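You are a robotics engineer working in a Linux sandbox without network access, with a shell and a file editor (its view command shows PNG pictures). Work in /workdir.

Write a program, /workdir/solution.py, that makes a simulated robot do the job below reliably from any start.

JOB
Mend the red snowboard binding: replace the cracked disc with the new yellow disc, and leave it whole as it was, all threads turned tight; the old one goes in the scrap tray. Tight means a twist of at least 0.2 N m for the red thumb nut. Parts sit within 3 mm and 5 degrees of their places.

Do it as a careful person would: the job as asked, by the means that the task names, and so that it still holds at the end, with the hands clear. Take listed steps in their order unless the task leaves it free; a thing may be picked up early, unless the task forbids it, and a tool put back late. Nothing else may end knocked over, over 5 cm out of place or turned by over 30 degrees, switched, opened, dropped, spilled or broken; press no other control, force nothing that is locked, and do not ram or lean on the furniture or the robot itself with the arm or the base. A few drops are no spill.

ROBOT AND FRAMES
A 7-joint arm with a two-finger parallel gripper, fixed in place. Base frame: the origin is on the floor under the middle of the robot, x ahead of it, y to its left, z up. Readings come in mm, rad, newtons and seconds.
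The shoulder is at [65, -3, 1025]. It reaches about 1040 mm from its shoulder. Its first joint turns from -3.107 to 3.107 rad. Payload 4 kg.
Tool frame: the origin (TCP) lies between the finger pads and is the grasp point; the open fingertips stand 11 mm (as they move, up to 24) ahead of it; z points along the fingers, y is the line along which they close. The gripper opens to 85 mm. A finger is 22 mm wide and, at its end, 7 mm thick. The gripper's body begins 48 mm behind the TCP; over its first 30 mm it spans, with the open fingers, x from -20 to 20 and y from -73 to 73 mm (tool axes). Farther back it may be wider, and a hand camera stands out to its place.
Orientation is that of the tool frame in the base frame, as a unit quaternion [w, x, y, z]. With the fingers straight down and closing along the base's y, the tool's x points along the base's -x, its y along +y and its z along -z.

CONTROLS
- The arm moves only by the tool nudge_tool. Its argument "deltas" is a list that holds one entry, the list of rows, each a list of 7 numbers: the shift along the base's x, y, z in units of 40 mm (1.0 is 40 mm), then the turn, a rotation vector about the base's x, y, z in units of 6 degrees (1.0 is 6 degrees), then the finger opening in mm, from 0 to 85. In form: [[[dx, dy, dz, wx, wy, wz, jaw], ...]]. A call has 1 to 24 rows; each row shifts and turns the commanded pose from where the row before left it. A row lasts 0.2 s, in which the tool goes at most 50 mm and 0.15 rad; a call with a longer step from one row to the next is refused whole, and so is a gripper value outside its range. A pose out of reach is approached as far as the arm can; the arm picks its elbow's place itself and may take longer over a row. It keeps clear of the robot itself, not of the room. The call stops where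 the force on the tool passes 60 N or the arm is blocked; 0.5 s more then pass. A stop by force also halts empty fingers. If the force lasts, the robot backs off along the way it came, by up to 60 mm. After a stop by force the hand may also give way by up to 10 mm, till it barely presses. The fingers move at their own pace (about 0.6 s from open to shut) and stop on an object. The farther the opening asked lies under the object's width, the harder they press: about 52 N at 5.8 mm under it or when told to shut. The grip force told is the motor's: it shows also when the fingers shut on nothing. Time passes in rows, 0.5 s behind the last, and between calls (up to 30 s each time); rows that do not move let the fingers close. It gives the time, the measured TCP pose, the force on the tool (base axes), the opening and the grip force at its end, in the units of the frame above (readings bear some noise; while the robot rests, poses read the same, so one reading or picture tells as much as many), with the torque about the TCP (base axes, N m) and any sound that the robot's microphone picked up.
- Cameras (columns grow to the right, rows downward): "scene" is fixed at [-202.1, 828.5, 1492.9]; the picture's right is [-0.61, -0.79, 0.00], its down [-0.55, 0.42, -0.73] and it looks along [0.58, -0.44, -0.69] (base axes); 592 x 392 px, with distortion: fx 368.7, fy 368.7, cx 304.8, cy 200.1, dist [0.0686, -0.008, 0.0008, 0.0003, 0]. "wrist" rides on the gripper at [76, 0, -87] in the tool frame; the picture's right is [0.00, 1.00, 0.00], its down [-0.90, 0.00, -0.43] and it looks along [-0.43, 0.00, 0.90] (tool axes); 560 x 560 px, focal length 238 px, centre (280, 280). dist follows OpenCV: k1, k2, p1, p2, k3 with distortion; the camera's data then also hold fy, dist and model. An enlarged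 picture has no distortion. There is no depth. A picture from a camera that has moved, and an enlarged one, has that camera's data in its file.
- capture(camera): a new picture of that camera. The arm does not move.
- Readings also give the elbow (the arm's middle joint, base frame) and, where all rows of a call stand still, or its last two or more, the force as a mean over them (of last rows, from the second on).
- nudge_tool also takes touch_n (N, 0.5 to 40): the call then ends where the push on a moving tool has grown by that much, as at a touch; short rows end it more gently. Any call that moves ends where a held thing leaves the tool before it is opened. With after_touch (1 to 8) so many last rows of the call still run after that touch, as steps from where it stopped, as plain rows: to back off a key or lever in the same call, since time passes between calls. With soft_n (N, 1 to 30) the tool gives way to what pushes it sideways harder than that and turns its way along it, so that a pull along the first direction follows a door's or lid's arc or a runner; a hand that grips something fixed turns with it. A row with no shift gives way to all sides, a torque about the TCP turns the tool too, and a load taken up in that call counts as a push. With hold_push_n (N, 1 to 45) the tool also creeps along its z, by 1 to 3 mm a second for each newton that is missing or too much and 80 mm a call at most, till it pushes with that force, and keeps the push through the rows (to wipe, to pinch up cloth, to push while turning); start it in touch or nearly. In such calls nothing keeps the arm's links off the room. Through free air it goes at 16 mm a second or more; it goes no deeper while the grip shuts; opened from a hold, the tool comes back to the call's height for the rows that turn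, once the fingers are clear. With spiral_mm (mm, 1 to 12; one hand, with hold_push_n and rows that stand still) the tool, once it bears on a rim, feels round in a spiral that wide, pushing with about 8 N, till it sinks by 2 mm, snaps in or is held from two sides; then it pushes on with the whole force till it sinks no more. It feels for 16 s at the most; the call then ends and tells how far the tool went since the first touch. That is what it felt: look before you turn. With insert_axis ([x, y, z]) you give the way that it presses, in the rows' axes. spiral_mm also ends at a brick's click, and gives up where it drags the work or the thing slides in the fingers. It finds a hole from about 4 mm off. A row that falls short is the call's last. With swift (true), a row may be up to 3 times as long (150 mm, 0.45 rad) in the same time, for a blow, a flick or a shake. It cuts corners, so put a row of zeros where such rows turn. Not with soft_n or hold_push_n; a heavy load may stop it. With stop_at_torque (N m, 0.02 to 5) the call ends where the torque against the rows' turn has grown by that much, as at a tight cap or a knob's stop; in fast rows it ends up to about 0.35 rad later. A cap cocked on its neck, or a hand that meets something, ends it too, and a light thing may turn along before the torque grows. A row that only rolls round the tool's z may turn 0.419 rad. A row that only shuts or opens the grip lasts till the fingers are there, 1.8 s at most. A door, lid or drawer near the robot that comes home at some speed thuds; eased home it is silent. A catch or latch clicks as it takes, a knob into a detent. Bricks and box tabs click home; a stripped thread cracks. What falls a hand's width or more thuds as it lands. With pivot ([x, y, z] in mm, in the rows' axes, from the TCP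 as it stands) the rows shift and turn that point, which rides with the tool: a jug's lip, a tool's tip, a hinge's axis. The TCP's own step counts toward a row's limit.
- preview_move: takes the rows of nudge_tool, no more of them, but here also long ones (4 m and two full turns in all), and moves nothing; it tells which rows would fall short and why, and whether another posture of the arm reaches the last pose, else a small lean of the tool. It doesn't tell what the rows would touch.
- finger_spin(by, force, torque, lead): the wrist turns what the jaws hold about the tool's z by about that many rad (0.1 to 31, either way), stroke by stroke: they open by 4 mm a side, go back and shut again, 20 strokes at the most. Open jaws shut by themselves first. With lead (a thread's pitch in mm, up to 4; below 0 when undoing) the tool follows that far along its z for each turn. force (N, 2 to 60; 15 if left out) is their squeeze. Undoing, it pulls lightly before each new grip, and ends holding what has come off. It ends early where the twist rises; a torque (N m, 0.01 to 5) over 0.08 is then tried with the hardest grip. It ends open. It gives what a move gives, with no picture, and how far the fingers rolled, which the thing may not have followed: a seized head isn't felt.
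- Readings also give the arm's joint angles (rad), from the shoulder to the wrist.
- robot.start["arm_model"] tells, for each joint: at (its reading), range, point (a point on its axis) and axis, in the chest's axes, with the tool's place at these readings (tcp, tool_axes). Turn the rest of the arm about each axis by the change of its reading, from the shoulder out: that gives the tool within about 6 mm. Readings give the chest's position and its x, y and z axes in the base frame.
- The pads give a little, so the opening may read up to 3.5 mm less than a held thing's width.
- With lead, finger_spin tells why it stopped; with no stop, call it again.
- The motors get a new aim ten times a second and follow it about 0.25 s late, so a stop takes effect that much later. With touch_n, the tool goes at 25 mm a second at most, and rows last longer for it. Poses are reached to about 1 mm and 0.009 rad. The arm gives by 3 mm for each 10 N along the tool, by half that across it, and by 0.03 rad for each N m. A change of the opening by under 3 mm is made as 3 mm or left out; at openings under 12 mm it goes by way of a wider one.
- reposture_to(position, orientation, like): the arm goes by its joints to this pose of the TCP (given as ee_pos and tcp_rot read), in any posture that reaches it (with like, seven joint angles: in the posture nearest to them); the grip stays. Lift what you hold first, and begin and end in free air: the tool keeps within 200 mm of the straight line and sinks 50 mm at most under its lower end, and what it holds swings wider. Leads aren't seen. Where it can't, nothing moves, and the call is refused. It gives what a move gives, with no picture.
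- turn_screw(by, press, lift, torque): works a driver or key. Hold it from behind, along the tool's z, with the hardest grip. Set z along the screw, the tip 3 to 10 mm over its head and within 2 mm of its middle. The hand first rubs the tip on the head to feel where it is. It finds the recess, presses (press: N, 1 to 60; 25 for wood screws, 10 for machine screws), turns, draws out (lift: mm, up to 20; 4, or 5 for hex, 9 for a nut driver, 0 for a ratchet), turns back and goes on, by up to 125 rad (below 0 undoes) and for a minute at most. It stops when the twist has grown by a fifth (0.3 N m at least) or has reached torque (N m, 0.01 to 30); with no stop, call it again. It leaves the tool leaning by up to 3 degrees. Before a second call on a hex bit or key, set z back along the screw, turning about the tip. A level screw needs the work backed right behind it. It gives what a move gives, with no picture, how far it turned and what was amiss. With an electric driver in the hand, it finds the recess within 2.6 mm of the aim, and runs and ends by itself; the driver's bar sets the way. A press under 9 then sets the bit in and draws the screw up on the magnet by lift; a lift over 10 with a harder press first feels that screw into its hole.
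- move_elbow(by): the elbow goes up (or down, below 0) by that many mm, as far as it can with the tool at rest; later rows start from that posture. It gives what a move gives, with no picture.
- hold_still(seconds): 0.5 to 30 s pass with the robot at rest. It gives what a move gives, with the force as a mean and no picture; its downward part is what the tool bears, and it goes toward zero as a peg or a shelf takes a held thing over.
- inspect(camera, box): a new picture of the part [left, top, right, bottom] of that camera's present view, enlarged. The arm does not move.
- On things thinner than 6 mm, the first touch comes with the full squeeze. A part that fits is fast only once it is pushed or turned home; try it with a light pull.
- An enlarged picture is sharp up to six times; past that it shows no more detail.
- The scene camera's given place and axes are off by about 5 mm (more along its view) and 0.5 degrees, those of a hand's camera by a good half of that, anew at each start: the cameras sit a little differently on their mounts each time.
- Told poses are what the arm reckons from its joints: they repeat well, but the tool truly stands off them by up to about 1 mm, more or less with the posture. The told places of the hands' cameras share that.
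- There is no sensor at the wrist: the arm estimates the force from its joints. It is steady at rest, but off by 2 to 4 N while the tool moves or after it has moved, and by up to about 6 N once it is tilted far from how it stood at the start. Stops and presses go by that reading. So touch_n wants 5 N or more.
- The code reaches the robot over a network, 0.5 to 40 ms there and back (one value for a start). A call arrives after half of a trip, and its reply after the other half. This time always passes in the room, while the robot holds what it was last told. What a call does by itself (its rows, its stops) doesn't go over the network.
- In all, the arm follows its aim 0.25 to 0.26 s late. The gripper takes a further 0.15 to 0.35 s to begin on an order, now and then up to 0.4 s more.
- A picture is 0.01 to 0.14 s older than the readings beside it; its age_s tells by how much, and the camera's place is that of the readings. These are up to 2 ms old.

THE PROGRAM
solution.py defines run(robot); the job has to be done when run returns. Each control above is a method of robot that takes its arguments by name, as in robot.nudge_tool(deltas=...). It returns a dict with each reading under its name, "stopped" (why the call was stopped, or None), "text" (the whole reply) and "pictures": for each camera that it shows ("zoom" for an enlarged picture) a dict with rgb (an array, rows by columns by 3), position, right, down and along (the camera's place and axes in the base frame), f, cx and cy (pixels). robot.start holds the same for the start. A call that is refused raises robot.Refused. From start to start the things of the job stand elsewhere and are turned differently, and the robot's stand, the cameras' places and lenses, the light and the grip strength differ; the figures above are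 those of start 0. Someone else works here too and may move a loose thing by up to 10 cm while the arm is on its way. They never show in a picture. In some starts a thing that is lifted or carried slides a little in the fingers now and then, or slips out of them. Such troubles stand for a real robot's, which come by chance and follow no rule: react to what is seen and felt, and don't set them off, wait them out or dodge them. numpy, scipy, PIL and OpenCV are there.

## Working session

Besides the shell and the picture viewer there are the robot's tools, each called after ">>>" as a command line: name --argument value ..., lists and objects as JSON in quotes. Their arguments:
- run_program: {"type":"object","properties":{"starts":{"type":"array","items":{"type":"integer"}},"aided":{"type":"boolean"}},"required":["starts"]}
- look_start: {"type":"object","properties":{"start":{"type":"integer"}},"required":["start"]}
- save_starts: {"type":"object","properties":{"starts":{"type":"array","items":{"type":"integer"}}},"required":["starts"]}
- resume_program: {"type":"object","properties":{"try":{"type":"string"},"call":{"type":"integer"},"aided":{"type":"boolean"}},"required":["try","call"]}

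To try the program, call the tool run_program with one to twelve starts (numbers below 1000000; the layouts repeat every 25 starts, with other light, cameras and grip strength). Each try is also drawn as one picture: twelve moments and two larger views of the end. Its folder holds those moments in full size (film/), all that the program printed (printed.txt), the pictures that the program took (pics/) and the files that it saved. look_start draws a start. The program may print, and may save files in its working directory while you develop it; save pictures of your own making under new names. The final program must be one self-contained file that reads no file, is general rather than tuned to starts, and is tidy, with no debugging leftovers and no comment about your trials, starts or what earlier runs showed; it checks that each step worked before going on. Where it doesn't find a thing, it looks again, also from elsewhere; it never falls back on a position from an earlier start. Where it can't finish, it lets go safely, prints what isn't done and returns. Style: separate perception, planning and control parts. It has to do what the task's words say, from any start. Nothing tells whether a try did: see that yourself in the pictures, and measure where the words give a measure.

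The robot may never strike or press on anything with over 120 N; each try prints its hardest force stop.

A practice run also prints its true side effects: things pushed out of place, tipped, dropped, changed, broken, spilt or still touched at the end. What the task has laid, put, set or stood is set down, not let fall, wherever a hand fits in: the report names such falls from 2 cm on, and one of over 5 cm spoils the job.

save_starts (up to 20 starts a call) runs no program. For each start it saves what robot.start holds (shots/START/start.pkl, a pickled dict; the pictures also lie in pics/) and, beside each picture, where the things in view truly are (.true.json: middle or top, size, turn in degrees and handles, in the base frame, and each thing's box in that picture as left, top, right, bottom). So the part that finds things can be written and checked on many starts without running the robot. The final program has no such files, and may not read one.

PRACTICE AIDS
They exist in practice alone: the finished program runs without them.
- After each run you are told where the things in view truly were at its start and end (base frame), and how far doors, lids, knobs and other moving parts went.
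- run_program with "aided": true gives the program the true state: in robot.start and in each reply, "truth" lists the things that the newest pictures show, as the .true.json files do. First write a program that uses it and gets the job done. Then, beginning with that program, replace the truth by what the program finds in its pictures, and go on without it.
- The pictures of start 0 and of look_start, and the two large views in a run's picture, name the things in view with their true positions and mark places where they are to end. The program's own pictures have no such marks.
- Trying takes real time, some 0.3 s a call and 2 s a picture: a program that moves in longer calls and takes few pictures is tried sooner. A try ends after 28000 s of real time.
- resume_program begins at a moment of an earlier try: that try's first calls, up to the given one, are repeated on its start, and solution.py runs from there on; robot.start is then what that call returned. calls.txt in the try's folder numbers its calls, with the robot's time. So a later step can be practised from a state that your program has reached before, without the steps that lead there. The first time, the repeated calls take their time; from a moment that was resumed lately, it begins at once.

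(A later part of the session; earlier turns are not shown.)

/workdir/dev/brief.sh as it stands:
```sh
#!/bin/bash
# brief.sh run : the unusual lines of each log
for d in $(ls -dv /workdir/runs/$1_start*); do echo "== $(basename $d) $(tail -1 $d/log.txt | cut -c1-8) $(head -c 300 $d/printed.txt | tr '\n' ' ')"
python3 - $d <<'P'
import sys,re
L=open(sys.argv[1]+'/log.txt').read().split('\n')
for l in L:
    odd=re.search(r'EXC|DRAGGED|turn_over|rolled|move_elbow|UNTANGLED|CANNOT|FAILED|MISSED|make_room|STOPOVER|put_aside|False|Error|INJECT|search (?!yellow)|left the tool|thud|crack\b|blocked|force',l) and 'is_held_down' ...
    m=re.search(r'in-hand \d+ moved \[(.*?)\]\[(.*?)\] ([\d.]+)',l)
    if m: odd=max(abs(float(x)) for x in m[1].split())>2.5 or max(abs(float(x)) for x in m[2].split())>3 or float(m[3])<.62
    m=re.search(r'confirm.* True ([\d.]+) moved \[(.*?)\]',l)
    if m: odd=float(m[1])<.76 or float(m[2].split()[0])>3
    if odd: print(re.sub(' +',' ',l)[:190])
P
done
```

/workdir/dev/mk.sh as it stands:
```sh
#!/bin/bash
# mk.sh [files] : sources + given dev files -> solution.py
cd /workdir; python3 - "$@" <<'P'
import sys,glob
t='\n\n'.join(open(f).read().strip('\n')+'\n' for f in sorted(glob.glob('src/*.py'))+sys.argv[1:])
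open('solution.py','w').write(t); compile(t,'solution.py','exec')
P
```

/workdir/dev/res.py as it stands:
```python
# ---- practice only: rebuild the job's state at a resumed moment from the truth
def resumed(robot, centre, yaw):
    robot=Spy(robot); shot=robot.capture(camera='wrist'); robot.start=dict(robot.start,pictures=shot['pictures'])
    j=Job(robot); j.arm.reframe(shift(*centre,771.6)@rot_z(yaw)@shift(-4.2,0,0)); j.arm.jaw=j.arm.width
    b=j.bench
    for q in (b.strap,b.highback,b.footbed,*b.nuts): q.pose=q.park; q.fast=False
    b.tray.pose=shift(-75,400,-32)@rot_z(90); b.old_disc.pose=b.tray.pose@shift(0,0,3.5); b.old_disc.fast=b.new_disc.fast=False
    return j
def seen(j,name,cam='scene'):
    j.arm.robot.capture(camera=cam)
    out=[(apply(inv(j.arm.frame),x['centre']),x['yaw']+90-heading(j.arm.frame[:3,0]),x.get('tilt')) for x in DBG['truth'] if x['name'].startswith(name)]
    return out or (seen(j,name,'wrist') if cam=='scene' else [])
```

```bash
cd /workdir; cat src/d_vision.py src/e_eyes.py
```

```text
# ================================================================ perception: pictures and model fits

HUES = {RED: 3, YELLOW: 4, BEIGE: 5, PALE: 6}


def hue_scores(rgb):
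    """How red, yellow, beige and pale each pixel is, from 0 to 1."""
    r, g, b = np.moveaxis(rgb, -1, 0)
    red = (r - g - np.abs(g - b)) / (r + 25)
    yellow = (g - b - 0.6 * np.abs(r - g)) / (np.maximum(r, g) + 25)
    beige = np.minimum(yellow * 2.2, (0.42 - yellow) * 4)
    light = np.maximum(np.maximum(r, g), b)
    pale = np.minimum((np.minimum(np.minimum(r, g), b) / (light + 1) - 0.74) / 0.1, (light - 100) / 40)
    return np.clip(np.dstack([red / 0.45, (yellow - 0.1) / 0.25, beige / 0.35, pale]), 0, 1)


class View:
    """A picture with its pinhole camera; `tool` and `jaw` tell where the hand stood in it."""

    def __init__(self, picture, pose, balance=(1, 1, 1), tool=None, jaw=None):
        self.pose, self.tool, self.jaw = pose, tool, jaw
        self.f = float(picture["f"])
        self.centre = np.array([picture["cx"], picture["cy"]], float) - 0.5
        rgb = np.asarray(picture["rgb"])[..., :3]
        if picture.get("dist") is not None:
            lens = np.array([[self.f, 0, self.centre[0]], [0, picture.get("fy", self.f), self.centre[1]], [0, 0, 1]])
            plain = lens.copy()
            plain[1, 1] = self.f
            rgb = cv2.undistort(rgb, lens, np.array(picture["dist"], float), None, plain)
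        rgb = cv2.GaussianBlur(rgb.astype(np.float32), (0, 0), 0.6) * np.float32(balance)
        self.image = np.dstack([rgb, hue_scores(rgb)]).astype(np.float32)
        self.size = np.array(rgb.shape[1::-1])

    def hue(self, material):
        return self.image[..., HUES[material]]

    def pixels(self, local):
        """Pixels of points given in the camera's frame."""
        return local[..., :2] / np.maximum(local[..., 2:], 1e-3) * self.f + self.centre

    def project(self, points):
        return self.pixels(apply(inv(self.pose), points))

    def rays(self, pixels):
        flat = (np.asarray(pixels, float) - self.centre) / self.f
        return np.concatenate([flat, np.ones(flat.shape[:-1] + (1,))], -1)

    def on_level(self, pixels, z):
        """Where the pixels' rays meet the level z."""
        rays = self.rays(pixels) @ self.pose[:3, :3].T
        return self.pose[:3, 3] + rays * (z - self.pose[2, 3]) / np.minimum(rays[..., 2:], -1e-3)

    def scale(self, point):
        """Pixels per mm at that point."""
        return self.f / max(apply(inv(self.pose), point)[2], 20)

    def holds(self, pixels, margin=0):
        return np.all((pixels >= margin) & (pixels <= self.size - 1 - margin), axis=-1)

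    def sample(self, pixels):
        """Colour and hue scores at an array (n, m, 2) of pixel places."""
        where = np.asarray(pixels, np.float32)
        return np.dstack([cv2.remap(part, where, None, cv2.INTER_LINEAR, borderMode=cv2.BORDER_REPLICATE)
                          for part in (self.image[..., :3], self.image[..., 3:])])

    def hand(self):
        return [] if self.tool is None else [(hand_mesh(round(self.jaw), 1), self.tool)]


class Cover:
    """Tells which surface of a set of placed meshes a camera's rays meet first."""

    def __init__(self, view, bodies):
        corners, materials = [np.zeros((0, 3, 3))], [np.zeros(0, int)]
        for mesh, pose in bodies:
            triangles = apply(inv(view.pose) @ pose, mesh.points)[mesh.faces]
            facing = np.linalg.det(triangles) < -1e-6
            corners.append(triangles[facing])
            materials.append(mesh.materials[facing])
        corners = np.concatenate(corners)
        self.view = view
        self.materials = np.append(np.concatenate(materials), OPEN_AIR)
        self.walls = np.cross(corners, np.roll(corners, -1, axis=1)).astype(np.float32)
        self.volumes = np.linalg.det(corners).astype(np.float32)

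    def first(self, pixels):
        """Depth and material of the nearest surface at each pixel."""
        rays = self.view.rays(pixels).astype(np.float32)
        a, b, c = (rays @ self.walls[:, k].T for k in range(3))
        depth = np.full((len(rays), len(self.materials)), 1e6, np.float32)
        depth[:, -1] = 1e5
        row, face = np.nonzero((a <= 0) & (b <= 0) & (c <= 0))
        depth[row, face] = self.volumes[face] / np.minimum(a[row, face] + b[row, face] + c[row, face], -1e-6)
        nearest = depth.argmin(1)
        return depth[np.arange(len(rays)), nearest], self.materials[nearest]

    def chart(self, grid):
        """The material seen at each point of a grid of pixels."""
        parts = np.array_split(grid.reshape(-1, 2), grid.size // 8000 + 1)
        return np.concatenate([self.first(part)[1] for part in parts]).reshape(grid.shape[:2])


class Outline:
    """Points on the visible contours of one placed mesh, and the picture's edges next to them."""

    def __init__(self, view, mesh, pose, cover, spacing=4.0):
        local = apply(inv(view.pose) @ pose, mesh.points)
        facing = np.linalg.det(local[mesh.faces]) < 0
        pair = facing[mesh.edge_faces]
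        chosen = (pair[:, 0] != pair[:, 1]) & (local[mesh.edges, 2].min(1) > 15)
        edges = mesh.edges[chosen]
        faces = np.where(pair[chosen, 0], mesh.edge_faces[chosen, 0], mesh.edge_faces[chosen, 1])
        flat = view.pixels(local)
        along = flat[edges[:, 1]] - flat[edges[:, 0]]
        normals = unit(along[:, ::-1] * (1, -1))
        inward = flat[mesh.faces[faces]].mean(1) - flat[edges[:, 0]]
        normals *= np.where((normals * inward).sum(1) > 0, -1, 1)[:, None]
        ends = np.concatenate([[0], np.cumsum(np.minimum(np.linalg.norm(along, axis=1), 600))])
        marks = np.arange(spacing / 2, ends[-1], max(spacing, ends[-1] / 900))
        which = np.searchsorted(ends, marks) - 1
        share = ((marks - ends[which]) / np.diff(ends)[which])[:, None]
        seen = local[edges[which, 0]] * (1 - share) + local[edges[which, 1]] * share
        pixels, normals = view.pixels(seen), normals[which]
        outside = cover.first(pixels + 2.5 * normals)
        keep = (view.holds(pixels, 4) & (cover.first(pixels)[0] > seen[:, 2] - 0.7)
                & (outside[1] != HAND) & (outside[1] != mesh.materials[faces[which]])
                & ((outside[0] > seen[:, 2] - 8) | (outside[1] == OPEN_AIR)))
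        self.view, self.ends, self.share = view, edges[which][keep], share[keep]
        self.points = mesh.points[self.ends[:, 0]] * (1 - self.share) + mesh.points[self.ends[:, 1]] * self.share
        self.pixels, self.normals = pixels[keep], normals[keep]
        self.inside, self.outside = mesh.materials[faces[which]][keep], outside[1][keep]
        self.hued = np.isin(self.inside, list(HUES)) | np.isin(self.outside, list(HUES))
        self.hued &= ~np.isin(self.inside, (SLOT, METAL)) & (self.outside != METAL)
        self.found = np.zeros(len(self.points), bool)
        self.targets = self.pixels

    def search(self, reach):
        """Find each point's edge within `reach` pixels: by hue where a side has one, else by contrast."""
        if not len(self.points):
            return self
        step = 0.5 if reach <= 8 else 1.0
        gap = 2
        offsets = np.arange(-round(reach / step) - 3 * gap, round(reach / step) + 3 * gap + 1) * step
        line = self.pixels[:, None] + self.normals[:, None] * offsets[:, None]
        across = self.normals[:, None, ::-1] * (1, -1)
        profile = sum(self.view.sample(line + k * across) for k in (-1.2, 0, 1.2)) / 3
        contrast = np.linalg.norm(profile[:, gap:-3 * gap, :3] - profile[:, 3 * gap:-gap, :3], axis=2)
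        drop = profile[:, :-4 * gap] - profile[:, 4 * gap:]
        offsets = offsets[2 * gap:-2 * gap]
        strength = contrast / (25 + 0.3 * profile[:, 2 * gap:-2 * gap, :3].max(2))
        for side, sign in ((self.outside, -1), (self.inside, 1)):
            for material, channel in HUES.items():
                rows = self.hued & (side == material)
                strength[rows] = sign * drop[rows, :, channel]
        rows = np.arange(len(strength))
        best = (strength * np.exp(-0.5 * (offsets / reach) ** 2)).argmax(1)
        near = np.abs(offsets - offsets[best, None]) <= 1.6
        peak = np.where(near, contrast, 0).argmax(1)
        inner = np.clip(peak, 1, len(offsets) - 2)
        before, top, after = (contrast[rows, inner + k] for k in (-1, 0, 1))
        fraction = np.clip(0.5 * (after - before) / np.maximum(2 * top - before - after, 1e-3), -1, 1)
        self.targets = self.pixels + self.normals * (offsets[inner] + fraction * step)[:, None]
        self.found = (strength[rows, best] > 0.2) & (peak == inner) & (self.hued | (reach <= 4))
        return self

    def misses(self, in_camera):
        """Pixel distances to the found edges if the mesh has this pose in the camera's frame."""
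        return ((self.view.pixels(apply(in_camera, self.points)) - self.targets) * self.normals).sum(1)


def solve(residuals, values, spread, scale, rounds=3):
    """Robust Gauss-Newton; `spread` is how far each unknown is expected to lie from zero."""
    values, prior = np.array(values, float), np.diag(1 / np.square(spread))
    for _ in range(rounds):
        now = residuals(values)
        slopes = np.stack([(residuals(values + 0.01 * axis) - now) / 0.01 for axis in np.eye(len(values))], 1)
        weights = 1 / (1 + (now / scale) ** 2) / max(scale, 1.5) ** 2
        values -= np.linalg.solve(slopes.T @ (slopes * weights[:, None]) + prior,
                                  slopes.T @ (weights * now) + prior @ values)
    return values


def fit(views, mesh, pose, others, spread, reach, pivot=None, camera_spread=None):
    """Move a mesh from `pose` until its outlines lie on the pictures' edges, up to `reach` mm away.

    `spread` tells how far it may shift and turn in the frame `pivot`; with `camera_spread` the
    views' camera is moved on its mount as well.  Gives the pose, the share of the outline that
    agrees, and the camera's correction.
    """
    pivot = shift(*apply(pose, mesh.middle)) if pivot is None else pivot
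    relative, cameras = inv(pivot) @ pose, [view.pose for view in views]
    spread = np.concatenate([spread, camera_spread or []])
    values = np.zeros(len(spread))

    def split(values):
        return pivot @ screw(values[:6]) @ relative, screw(values[6:]) if camera_spread else HOME

    def misses(values):
        pose, mount = split(values)
        return np.concatenate([outline.misses(inv(camera @ mount) @ pose)[outline.found]
                               for outline, camera in zip(outlines, cameras)])

    reaches = [reach * 0.6 ** step for step in range(12) if reach * 0.6 ** step > 1] + [1, 1]
    for reach in reaches:
        outlines, widths = [], []
        for view in views:
            widths.append(max(3.0, reach * view.scale(pivot[:3, 3])))
            cover = Cover(view, [(mesh, pose)] + others + view.hand())
            outlines.append(Outline(view, mesh, pose, cover).search(widths[-1]))
        if sum(outline.found.sum() for outline in outlines) < 12:
            return pose, 0.0, HOME
        values = solve(misses, values, spread, max(widths) / 4)
        pose, mount = split(values)
        for view, camera in zip(views, cameras):
            view.pose = camera @ mount
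    agrees = [(outline.found & (np.abs(outline.misses(inv(view.pose) @ pose)) < width / 2))[outline.hued]
              for outline, view, width in zip(outlines, views, widths)]
    agrees = np.concatenate(agrees)
    return pose, float(agrees.sum() / (len(agrees) + 5)), mount


def pixel_grid(middle, pitch, count):
    steps = np.arange(-count, count + 1) * pitch
    return np.stack(np.meshgrid(middle[0] + steps, middle[1] + steps), -1)


def grown(mask, radius):
    disc = cv2.getStructuringElement(cv2.MORPH_ELLIPSE, (2 * radius + 1,) * 2)
    return cv2.dilate(mask.astype(np.uint8), disc).astype(np.float32)


def unexplained(view, material, others, grid, pitch):
    """On a grid of pixels: the hue that neither known things nor the hand account for, and where one can tell."""
    chart = Cover(view, others + view.hand()).chart(grid)
    known = np.isin(chart, (material, HAND, SUN, DECK if material == PALE else SUN))
    clear = (1 - grown(known, 1)) * view.holds(grid)
    hue = cv2.GaussianBlur(view.hue(material), (0, 0), max(pitch / 2.5, 0.3))
    return cv2.remap(hue, grid.astype(np.float32), None, cv2.INTER_LINEAR) * clear, clear


def spots(view, mesh, material, others, level, allowed, count=6):
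    """Points at about that level where the view shows most of the hue unexplained."""
    pitch = 3
    grid = pixel_grid(view.size / 2, pitch, view.size.max() // (2 * pitch))
    hue = unexplained(view, material, others, grid, pitch)[0]
    points = view.on_level(grid, level)
    hue = np.where(allowed(points) & (hue > 0.45), hue, 0)
    found = []
    for _ in range(count):
        row, column = np.unravel_index(cv2.GaussianBlur(hue, (0, 0), 3).argmax(), hue.shape)
        near = np.linalg.norm(points - points[row, column], axis=2) < 1.4 * mesh.radius
        if hue[near].sum() < 2:
            break
        found.append(np.average(points[near], axis=0, weights=hue[near]))
        hue[near] = 0
    return found


def first_met(view, bodies, point):
    """The point, or a place just over whatever known thing hides it from the camera."""
    depth = Cover(view, bodies).first(view.project([point]))[0][0]
    local = apply(inv(view.pose), point)
    return apply(view.pose, local * min(1, (depth - 5) / local[2]))


class Matcher:
    """Slides the picture of a mesh over the hue that one view shows round a point."""

    def __init__(self, view, mesh, material, others, point):
        self.view, self.mesh, self.material, self.point = view, mesh, material, point
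        self.pitch = max(1.25 * mesh.radius * view.scale(point) / 36, 0.7)
        self.count = int(1.25 * mesh.radius * view.scale(point) / self.pitch) + 4
        self.grid = pixel_grid(view.project(point), self.pitch, 2 * self.count)
        self.hue, self.clear = unexplained(view, material, others, self.grid, self.pitch)

    def best(self, turn):
        """For the mesh turned this way: the best likeness, 0 to 1, and the ray on which its middle then lies."""
        inner = slice(self.count, -self.count)
        pose = shift(*self.point) @ turn @ shift(*-self.mesh.middle)
        chart = Cover(self.view, [(self.mesh, pose)]).chart(self.grid[inner, inner])
        shape = cv2.GaussianBlur((chart == self.material).astype(np.float32), (0, 0), 0.6)
        shared, shown, round_it = (cv2.matchTemplate(image, template, cv2.TM_CCORR) for image, template in (
            (self.hue, shape), (self.clear, shape), (self.hue, grown(chart != OPEN_AIR, 4))))
        likeness = 2 * shared / (0.75 * shown + 0.25 * shape.sum() + round_it + 3)
        row, column = np.unravel_index(likeness.argmax(), likeness.shape)
        ray = self.view.pose[:3, :3] @ self.view.rays(self.grid[row + self.count, column + self.count])
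        return float(likeness[row, column]), unit(ray)


def guesses(views, mesh, material, others, point, turns, level=None):
    """Poses near a point for each of the turns, the likeliest first; `level` is the height of the mesh's middle."""
    matchers = [Matcher(view, mesh, material, others, point) for view in views]
    found = []
    for turn in turns:
        scores, rays = zip(*(matcher.best(turn) for matcher in matchers))
        across = [np.eye(3) - np.outer(ray, ray) for ray in rays]
        upright = np.diag([0, 0, 1e-3 if level is None else 1e3])
        pull = sum(plane @ view.pose[:3, 3] for plane, view in zip(across, views))
        middle = np.linalg.solve(sum(across) + upright, pull + upright @ (0, 0, point[2] if level is None else level))
        found.append((float(np.mean(scores)), shift(*middle) @ turn @ shift(*-mesh.middle)))
    return sorted(found, key=lambda guess: -guess[0])
ON_LEVEL = [8, 8, 0.3, 0.3, 0.3, 8]
UPRIGHT = [10, 10, 10, 0.3, 0.3, 15]
ANYHOW = [10, 10, 10, 15, 15, 15]
IN_FINGERS = [6, 0.7, 6, 2, 8, 2]
ARM_ERROR = [1, 1, 1, 0.1, 0.1, 0.1]
MOUNT_ERROR = [3, 3, 8, 0.5, 0.5, 0.05]     # from above, a roll of the camera looks like a turn of the thing seen
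CERTAIN, SURE, SURE_IN_HAND = 0.82, 0.7, 0.55     # shares of an outline that must agree


def recognise(views, mesh, material, others, point, turns, spread, level=None, tries=4):
    """The best pose of a mesh near a point, starting from the given turns, and how well it agrees."""
    poses = [fit(views, mesh, pose, others, spread, mesh.radius / 8 + 2)[0]
             for _, pose in guesses(views, mesh, material, others, point, turns, level)[:tries]]
    return max(((pose, agreement_of(views, mesh, pose, others)) for pose in poses), key=lambda found: found[1])


def agreement_of(views, mesh, pose, others):
    """How well the views that show a mesh agree with this pose, if each may be off as far as the arm can be."""
    shown = [view for view in views if is_in_sight(view, mesh, pose, others)]
    return float(np.mean([fit([view], mesh, pose, others, ARM_ERROR, 2.5)[1] for view in shown] or 0))


def is_in_sight(view, mesh, pose, others):
    """Whether a fair part of a mesh in this pose lies in the picture and is not hidden by other things."""
    local = apply(inv(view.pose) @ pose, mesh.cloud[::len(mesh.cloud) // 200])
    pixels = view.pixels(local)
    return np.mean(view.holds(pixels) & (Cover(view, others + view.hand()).first(pixels)[0] > local[:, 2] - 2)) > 0.4


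def recognise_anyhow(views, mesh, material, others, point):
    """Like `recognise`, for a thing that may have fallen over in any way."""
    def likeliest(turns, count, angle):
        poses = [pose for _, pose in guesses(views, mesh, material, others, point, turns)]
        poses.sort(key=partial(is_sunk, mesh))
        return distinct([shift(*-pose[:3, 3]) @ pose for pose in poses], count, angle)

    turns = all_turns()
    for keep, step in ((24, 12), (16, 8), (10, 5)):
        best = likeliest(turns, keep, 2 * step)
        turns = best + [spin(step * axis) @ turn for turn in best for axis in np.vstack([np.eye(3), -np.eye(3)])]
    pose, agreement = recognise(views, mesh, material, others, point, likeliest(turns, 8, 15), ANYHOW, tries=8)
    return pose, 0.0 if is_sunk(mesh, pose) else agreement


def identify(views, mesh, material, others, point):
    """The pose of a loose thing near a point, and how well it agrees; in doubt it lies right side up."""
    evidence = views, mesh, material, others, point
    pose, agreement = recognise(*evidence, yaws(360, 8), UPRIGHT, tries=6)
    gap = heights_over_ground(mesh, pose).min()
    stands = -8 < gap < 2.5
    upright = raised(pose, -gap * stands), agreement
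    if stands and agreement > CERTAIN:
        return upright
    fallen = recognise_anyhow(*evidence)
    lean = shift(*-fallen[0][:3, 3]) @ fallen[0] @ (HOME if tilt_of(fallen[0]) < 90 else DOWNWARD)
    leaning = recognise(*evidence, [lean @ turn for turn in yaws(360, 8)], ANYHOW)
    doubts = 0, 0.04, 0.04 if tilt_of(fallen[0]) < 135 else 0.09
    return max(zip((upright, leaning, fallen), doubts), key=lambda pair: pair[0][1] - pair[1])[0]


def heights_over_ground(mesh, pose):
    points = apply(pose, mesh.cloud[::10])
    return points[:, 2] - ground(points)


def is_sunk(mesh, pose):
    """Whether a mesh in this pose would lie in the board or the table rather than on them."""
    return np.mean(heights_over_ground(mesh, pose) < -12) > 0.15


def distinct(turns, count, angle):
    """The first so many turns that differ from each other by more than an angle."""
    kept = []
    for turn in turns:
        if len(kept) < count and all(apart(turn, other)[1] > angle for other in kept):
            kept.append(turn)
    return kept


def find_binding(view, mesh, level, allowed):
    """The pose of the whole binding standing at about that level, or None."""
    found = [guesses([view], mesh, RED, [], point, yaws(360), level + mesh.middle[2])[0]
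             for point in spots(view, mesh, RED, [], level + mesh.middle[2], allowed)]
    likeness, pose = max(found, key=lambda guess: guess[0], default=(0, None))
    return fit([view], mesh, pose, [], [20, 20, 10, 0.05, 0.05, 10], 15)[0] if likeness > 0.55 else None


def find_in_hand(view, mesh, pose, others):
    """The pose of a held mesh that may have slid and swung from `pose`, and how well it agrees."""
    best = (pose, 0.0)
    for swing in (0, 7, -7, 15, -15, 25, -25, 35, -35, 45, -45):
        for slide in (0, 7, 14, 21, 28):
            start = shift(0, 0, -slide) @ view.tool @ rot_y(swing) @ inv(view.tool) @ pose
            found = fit([view], mesh, start, others, IN_FINGERS, 5, pivot=view.tool)[:2]
            best = max(best, found, key=lambda found: found[1])
            if best[1] > SURE:
                return best
    return best


def grey_balance(views, bodies):
    """Gains for red, green and blue that make the grey surfaces look grey."""
    colours = []
    for view in views:
        grid = pixel_grid(view.size / 2, 6, 45)
        colours.append(view.sample(grid)[Cover(view, bodies + view.hand()).chart(grid) == GREY, :3])
    grey = np.median(np.vstack(colours), axis=0)
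    return grey.mean() / grey


def camera_pose(picture):
    pose = shift(*picture["position"])
    pose[:3, :3] = np.transpose([picture["right"], picture["down"], picture["along"]])
    return pose


class Eyes:
    """Takes pictures and knows where they were taken from."""

    def __init__(self, arm):
        self.arm, self.lens = arm, arm.robot.start["pictures"]["wrist"]
        self.mount = inv(arm.tool) @ camera_pose(self.lens)
        self.balance = np.ones(3)

    def scene(self):
        picture = self.arm.robot.capture(camera="scene")["pictures"]["scene"]
        return View(picture, inv(self.arm.frame) @ camera_pose(picture))

    def wrist(self, points=None, spare=12):
        """The hand camera's whole view, or an enlargement of the points with some mm to spare."""
        self.arm.rest(1)
        camera = self.arm.tool @ self.mount
        if points is None:
            reply = self.arm.robot.capture(camera="wrist")
        else:
            reply = self.arm.robot.inspect(camera="wrist", box=self.box(apply(inv(camera), points), spare))
        picture = reply["pictures"]["wrist" if points is None else "zoom"]
        return View(picture, camera, self.balance, self.arm.tool, self.arm.width)

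    def box(self, local, spare):
        """A square of the view round points given in the camera's frame."""
        size = min(np.shape(self.lens["rgb"])[:2])
        scale = self.lens["f"] / np.maximum(local[:, 2:], 30)
        pixels = local[:, :2] * scale + (self.lens["cx"], self.lens["cy"])
        low, high = np.clip((pixels - spare * scale).min(0), 0, size), np.clip((pixels + spare * scale).max(0), 0, size)
        side = int(np.clip((high - low).max(), size / 6, size - 2))
        corner = np.clip((low + high - side) / 2, 0, size - side).astype(int).tolist()
        return corner + [corner[0] + side, corner[1] + side]
```

```bash
cd /workdir; python3 dev/mkr.py runs/035_start22/015_spots.pkl "b.highback.pose=shift(-60,-140,40); b.highback.fast=False; b.strap.fast=False; j.search(b.highback)" "take off the highback"; tail -20 solution.py | cut -c1-200
```

```text
D={'frame': [[0.7056705902789753, -0.7085400194492847, -0.00024259870081517763, 448.71888768094817], [0.7085399254055631, 0.7056706256992039, -0.00037700341203126457, 491.61016523030196], [0.000438316
def run(robot):
    robot=Spy(robot); shot=robot.capture(camera='wrist'); robot.start=dict(robot.start,pictures=shot['pictures'])
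    j=Job(robot); j.arm.reframe(np.array(D['frame'])); j.arm.jaw=j.arm.width; b=j.bench
    j.eyes.mount=np.array(D['mount']); j.eyes.balance=np.array(D['balance'])
    for p,q in zip(b.parts,D['poses']):
        p.pose=None if q is None else np.array(q); p.fast=q is not None and within(p.pose,p.home,3,200) and p not in (b.new_disc,b.tray)
    b.baseplate.sighting=(HOME,HOME)
    steps=list(j.steps()); names=[n for n,_ in steps]
    first=[i for i,n in enumerate(names) if n.startswith('take off the highback')][0]
    try:
        b.highback.pose=shift(-60,-140,40); b.highback.fast=False; b.strap.fast=False; j.search(b.highback)
        for n,step in steps[first:]:
            if '' and n.startswith(''): break
            say('STEP',n); step()
        print('done')
    except Trouble as e: print('trouble',e)
    except Exception: traceback.print_exc()
```

>>> resume_program --try "035_start22" --call 87 --aided true

```text
start 22: the program ran to its end; ended at 2368 s after 1401 calls; force stops 0; side effects: none; picture: runs/039_start22/film.png
truly, at the start (base frame, mm): red baseplate middle [452.0, 494.0, 788.0], turned -45.0 degrees; yellow disc middle [310.0, 798.0, 748.0], turned 91.0 degrees; red-striped footbed middle [452.0, 495.0, 792.0], turned -45.0 degrees; red highback middle [497.0, 540.0, 849.0], turned -45.0 degrees; red strap middle [424.0, 467.0, 829.0], turned -45.0 degrees; cracked disc middle [449.0, 491.0, 781.0], turned -45.0 degrees; bind scrap top [113.0, 721.0, 744.0], turned -45.0 degrees; blue strap middle [651.0, 240.0, 829.0], turned -45.0 degrees; blue-striped footbed middle [678.0, 268.0, 792.0], turned -45.0 degrees; green disc middle [675.0, 265.0, 781.0], turned -45.0 degrees; blue highback middle [723.0, 313.0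, 849.0], turned -45.0 degrees; blue baseplate middle [678.0, 268.0, 788.0], turned -45.0 degrees
truly, at the end (base frame, mm): red baseplate middle [452.0, 494.0, 788.0], turned -45.0 degrees; yellow disc middle [450.0, 491.0, 781.0], turned 135.0 degrees; red-striped footbed middle [452.0, 495.0, 792.0], turned -45.0 degrees; red highback middle [497.0, 540.0, 849.0], turned -45.0 degrees; red strap middle [424.0, 467.0, 829.0], turned -45.0 degrees; cracked disc middle [113.0, 722.0, 752.0], turned -15.0 degrees; bind scrap top [113.0, 721.0, 744.0], turned -45.0 degrees; blue strap middle [651.0, 240.0, 829.0], turned -45.0 degrees; blue highback middle [723.0, 313.0, 849.0], turned -45.0 degrees; blue-striped footbed middle [678.0, 268.0, 792.0], turned -45.0 degrees; blue baseplate middle [678.0, 268.0, 788.0], turned -45.0 degrees; green disc middle [675.0, 265.0, 781.0], turned -45.0 degrees; leaflet middle [598.0, 886.0, 873.0], turned -51.0 degrees
done
```

```bash
cd /workdir; dev/brief.sh 039 | grep -v -E 'move_elbow|fingers rolled'
```

```text
== 039_start22 [2368] c done 
[117] search highback
[308] STOPOVER highback [ -62.8 -146.3 84.5][-2.7 81.1 -2.8] -> ('[-12.7 -33.2 83.9][ 61. 65.2 -75.9]', '[ 24.2 -62.5 36.8][141.8 0. 110.8]', 3) 6s
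[308] make_room highback
[346] confirm strap 021 False 0.24 moved [20.2 19.8] [ 86.8 -183. -18.1][ 0.1 -0. -19.6] TRUTH-err [-202.7 3.3 53.8] dyaw 4.3 tilt 0.2/79
[346] search strap
[363] take False cost 13 p=[ 157.1 -224.8 148.8] l=[ 29. -42.] f=34 F=[-2. 2. -1.] w=85.2 goal [ 34.8 134.7 -18.2][0. 0. 0.]
[363] STOPOVER strap [ 335.1 -167.1 6.4][ -3.2 -78.2 -3.6] -> ('[-21.2 183. 39.2][ 76.9 -48.7 94.6]', '[-15.6 62.5 38.6][-171.2 -0. 55.6]', 24) 9s
[428] STOPOVER strap [-20.5 185. 38.9][ 76.9 -48.7 94.4] -> ('[-17.7 165.1 -18.2][ 0. 0. 120.]', '[-16.2 60. 57.7][ 5.5 -119.7 -9.5]', 3) 17s
[460] in-hand 032 moved [ 2.8 1.8 -1.2][ 5.2 -6.1 0.6] 0.94
[467] in-hand 033 moved [ 6.2 -1.2 0.7][ -4. -15.8 -1.5] 0.95
[488] confirm strap 037 False 0.03 moved [ 6.6 10.8] [-24.7 167.5 -2.7][ 0. 0.4 130.5] TRUTH-err [-10.1 23.3 26.2] dyaw 6.8 tilt 0.2/89
[496] confirm strap 038 False 0.0 moved [8.4 1.9] [-11.1 159.6 -2.7][ 0. 0.2 121.6] TRUTH-err [-10.1 23.3 26.2] dyaw 6.8 tilt 0.2/89
[496] search strap
[507] set_down FAILED p=[ 38.2 76.7 159.8] l=[-4. -4.] f=-41 F=[-0. 1. -0.] w=85.2
[507] STOPOVER strap [ -3.3 168.9 59.7][ 88.3 -42.8 75.7] -> ('[ 14. 187. 58.5][ 70.4 -60.9 53.2]', '[-4.7 4.3 89.3][ 76.1 -57.4 -57.4]', 1) 16s
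[540] confirm strap 043 False 0.7 moved [0.3 0.2] [ -3.4 169.1 59.3][ 88.2 -42.7 75.6] TRUTH-err [0.1 1.1 0.1] dyaw 5.1 tilt 88.7/89
[540] search strap
[593] in-hand 048 moved [ 0.8 0.6 -6.5][ 2.1 -1.5 3.4] 0.84
[597] in-hand 049 moved [-0.6 -0.1 5.6][-1.6 1.9 -2.4] 0.96
[604] confirm strap 051 False 0.48 moved [7.1 2.8] [ 10.7 194.8 58.5][ 72. -59.5 55.5] TRUTH-err [ 2.3 -2.3 9.9] dyaw 6.1 tilt 88.7/79
[607] confirm strap 052 False 0.45 moved [6.2 1. ] [ 18.5 189.9 59. ][ 71. -60.8 54. ] TRUTH-err [ 2.3 -2.3 9.9] dyaw 6.1 tilt 88.7/79
[607] search strap
[619] set_down FAILED p=[ 2.6 98.4 160.4] l=[-3. -4.] f=-38 F=[ 1. 0. -0.] w=85.2
[619] STOPOVER strap [ 3.9 195.9 39.1][ 55.9 -63.8 68.1] -> ('[-17.7 165.1 -18.2][ 0. 0. 120.]', '[-16.2 60. 57.7][ 5.5 -119.7 -9.5]', 4) 14s
[666] in-hand 058 moved [ 2.9 1.8 -1.9][ 4.4 -6.5 0.3] 0.93
[711] STOPOVER highback [ -62.8 -146.3 84.5][-2.7 81.1 -2.8] -> ('[ -2.3 -246.8 83.9][-64.3 60.2 70.5]', '[24.8 62.5 38.8][149.2 0. 100.7]', 2) 7s
[748] confirm highback 071 False 0.36 moved [1. 1.4] [ 0.4 -248.1 82.3][-63.9 59.8 72.1] TRUTH-err [-2.7 -0.1 -0. ] dyaw -20.1 tilt 81.2/81
[753] confirm highback 072 False 0.63 moved [0.7 0.8] [ -1.9 -246.4 84.5][-63.8 60.9 70.8] TRUTH-err [-2.7 -0.1 -0. ] dyaw -20.1 tilt 81.2/81
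[753] search highback
[764] STOPOVER highback [ 5. -246.7 83.4][-59.2 66.3 74.6] -> ('[-152.7 -160. -35.5][0. 0. 0.]', '[62.3 59.1 72.7][ 52.8 152.6 -13. ]', 9) 8s
[814] MISSED highback 5 4.8
[814] search highback
[830] take False cost 9 p=[ 13.8 -184.3 179.6] l=[-6. -3.] f=-63 F=[ 1. 0. -0.] w=84.9 goal [-152.7 -160. -35.5][0. 0. 0.]
[830] STOPOVER highback [ 5.2 -246.9 83.6][-59.2 66.2 74.7] -> ('[-163.2 128. -35.5][0. 0. 0.]', '[56.7 63.3 67.6][139. -47. 66.4]', 26) 5s
[878] in-hand 083 moved [ 0.3 -2.8 0.6][-8.7 0.5 3.7] 0.82
[924] STOPOVER footbed [0. 0. 0.][0. 0. 0.] -> None 0s
[924] make_room footbed
[931] confirm strap 092 False 0.12 moved [6.1 1.4] [-17.9 159.4 -17.4][ -0. -0. 118.6] TRUTH-err [-28.4 11.6 22.5] dyaw 3.1 tilt 0.1/79
[931] search strap
[942] take False cost 31 p=[ 19.5 122.6 160.5] l=[-3. -5.] f=-37 F=[ 1. -0. -1.] w=84.9 goal [-10.3 377.3 -50.2][ 0. 0. 150.]
[942] STOPOVER strap [ 50.5 79.9 -28.1][-78.7 48.6 95.6] -> ('[ 0.3 169.8 -18.2][ 0. 0. 90.]', '[-53.4 60. 57.7][-149. 6.8 -86. ]', 4) 10s
[992] in-hand 098 moved [ 3.9 -1.2 -0.3][-4.6 -5. -0.4] 0.94
[1018] confirm strap 103 False 0.15 moved [12. 6.1] [ 9. 163.5 -3.7][-0.3 0.3 95.9] TRUTH-err [ 5. 0.2 36.4] dyaw -9.0 tilt 0.3/79
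[1024] confirm strap 104 False 0.09 moved [5.8 6. ] [ -3.3 175.1 -3.6][-0.2 0.3 95.8] TRUTH-err [ 5. 0.2 36.4] dyaw -9.0 tilt 0.3/79
[1024] search strap
[1035] set_down FAILED p=[-13.4 143.8 159.7] l=[-3. -5.] f=-34 F=[ 0. -0. -1.] w=84.9
[1035] STOPOVER strap [ 5.2 87.9 -28.5][-66.5 57.1 81. ] -> ('[ 0.3 169.8 -18.2][ 0. 0. 90.]', '[-53.4 60. 57.7][-149. 6.8 -86. ]', 3) 9s
[1084] in-hand 110 moved [ 2.7 -2.3 -0.2][-5. -4.3 -1.1] 0.96
[1106] confirm strap 115 False 0.1 moved [14.6 1.2] [ 10.7 158.3 -7.8][-1.2 0.6 90.8] TRUTH-err [ 0.3 11.1 32.8] dyaw 6.7 tilt 1.1/79
[1112] confirm strap 116 False 0.08 moved [5.5 4. ] [ 4.1 169.5 -7.8][-1.2 0.5 93.6] TRUTH-err [ 0.3 11.1 32.8] dyaw 6.7 tilt 1.1/79
[1112] search strap
[1124] set_down FAILED p=[ 13.3 133.1 158.3] l=[-3. -5.] f=-36 F=[ 1. -0. 0.] w=85.2
[1124] STOPOVER strap [ -5.5 76.4 -29.5][-56.4 63.5 68.7] -> ('[ 0.3 169.8 -18.2][ 0. 0. 90.]', '[-53.4 60. 57.7][-149. 6.8 -86. ]', 3) 7s
[1171] in-hand 122 moved [ 2.9 -2.4 -0.8][-4. -3.9 -0.7] 0.95
[1193] confirm strap 127 False 0.0 moved [0. 0.] [ 1.5 169.7 -6.7][-0.8 0.2 89.7] TRUTH-err [ 8.1 18.8 33.6] dyaw 8.8 tilt 0.7/79
[1199] confirm strap 128 False 0.11 moved [5.8 8.1] [ 2.4 168.2 -6.7][-0.9 0.2 97.7] TRUTH-err [ 8.1 18.8 33.6] dyaw 8.8 tilt 0.7/79
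[1199] search strap
[1210] set_down FAILED p=[ 6.7 126.9 158.6] l=[-3. -5.] f=-36 F=[ 1. -2. -1.] w=85.2
[1210] STOPOVER strap [-14.2 69.2 -29.3][-55.4 64.2 67.4] -> ('[ 0.3 169.8 -18.2][ 0. 0. 90.]', '[-53.4 60. 57.7][-149. 6.8 -86. ]', 3) 10s
[1259] in-hand 134 moved [ 2. -1.8 -1.7][-4.6 -5.7 -1. ] 0.93
[1263] ! stopped in row 15: the held thing left the tool
[1263] EXC in travel Slipped() p=[-59.1 116.7 86.3] l=[58. 9.] f=84 F=[-2. 2. 1.] w=0.0
[1265] search strap
[1279] STOPOVER strap [-41.6 276.1 44.8][ 54.6 -69.4 66.9] -> ('[-30.3 152.3 -18.2][ 0. 0. 150.]', '[-15.3 -60.3 55.8][ -6. -111.7 8.9]', 13) 10s
[1325] in-hand 140 moved [ 2.2 -1.3 -0.2][-3.9 -4.7 -2.2] 0.93
[1354] confirm strap 145 False 0.06 moved [9.7 3.1] [-39. 156.4 -13.9][ 0.2 0.2 153.2] TRUTH-err [-5. -6.5 24.8] dyaw 12.2 tilt 0.2/80
[1360] confirm strap 146 False 0.06 moved [4.7 9.3] [-23.9 153.7 -14. ][ 0.3 -0. 140.8] TRUTH-err [-5. -6.5 24.8] dyaw 12.2 tilt 0.2/80
[1360] search strap
[1372] set_down FAILED p=[ 24.9 100.3 159.5] l=[-4. -5.] f=-39 F=[ 0. -0. -1.] w=85.2
[1372] STOPOVER strap [-41.5 182.8 41.4][ 93. -37. 111.2] -> ('[-15.9 185.6 41.8][ 73.7 -54.9 89. ]', '[-4.1 0. 89.3][ 69.3 -69.3 -69.3]', 1) 15s
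[1431] STOPOVER strap [-14.8 188.1 40.3][ 72.5 -54.2 88.9] -> ('[-17.7 165.1 -18.2][ 0. 0. 120.]', '[-16.2 60. 57.7][ 5.5 -119.7 -9.5]', 3) 10s
[1460] in-hand 157 moved [ 3.2 1.9 -0.9][ 4.7 -5. 0. ] 0.92
[1866] in-hand 190 moved [-2.2 -0. 0.9][ 0.2 4. -0.3] 0.93
```

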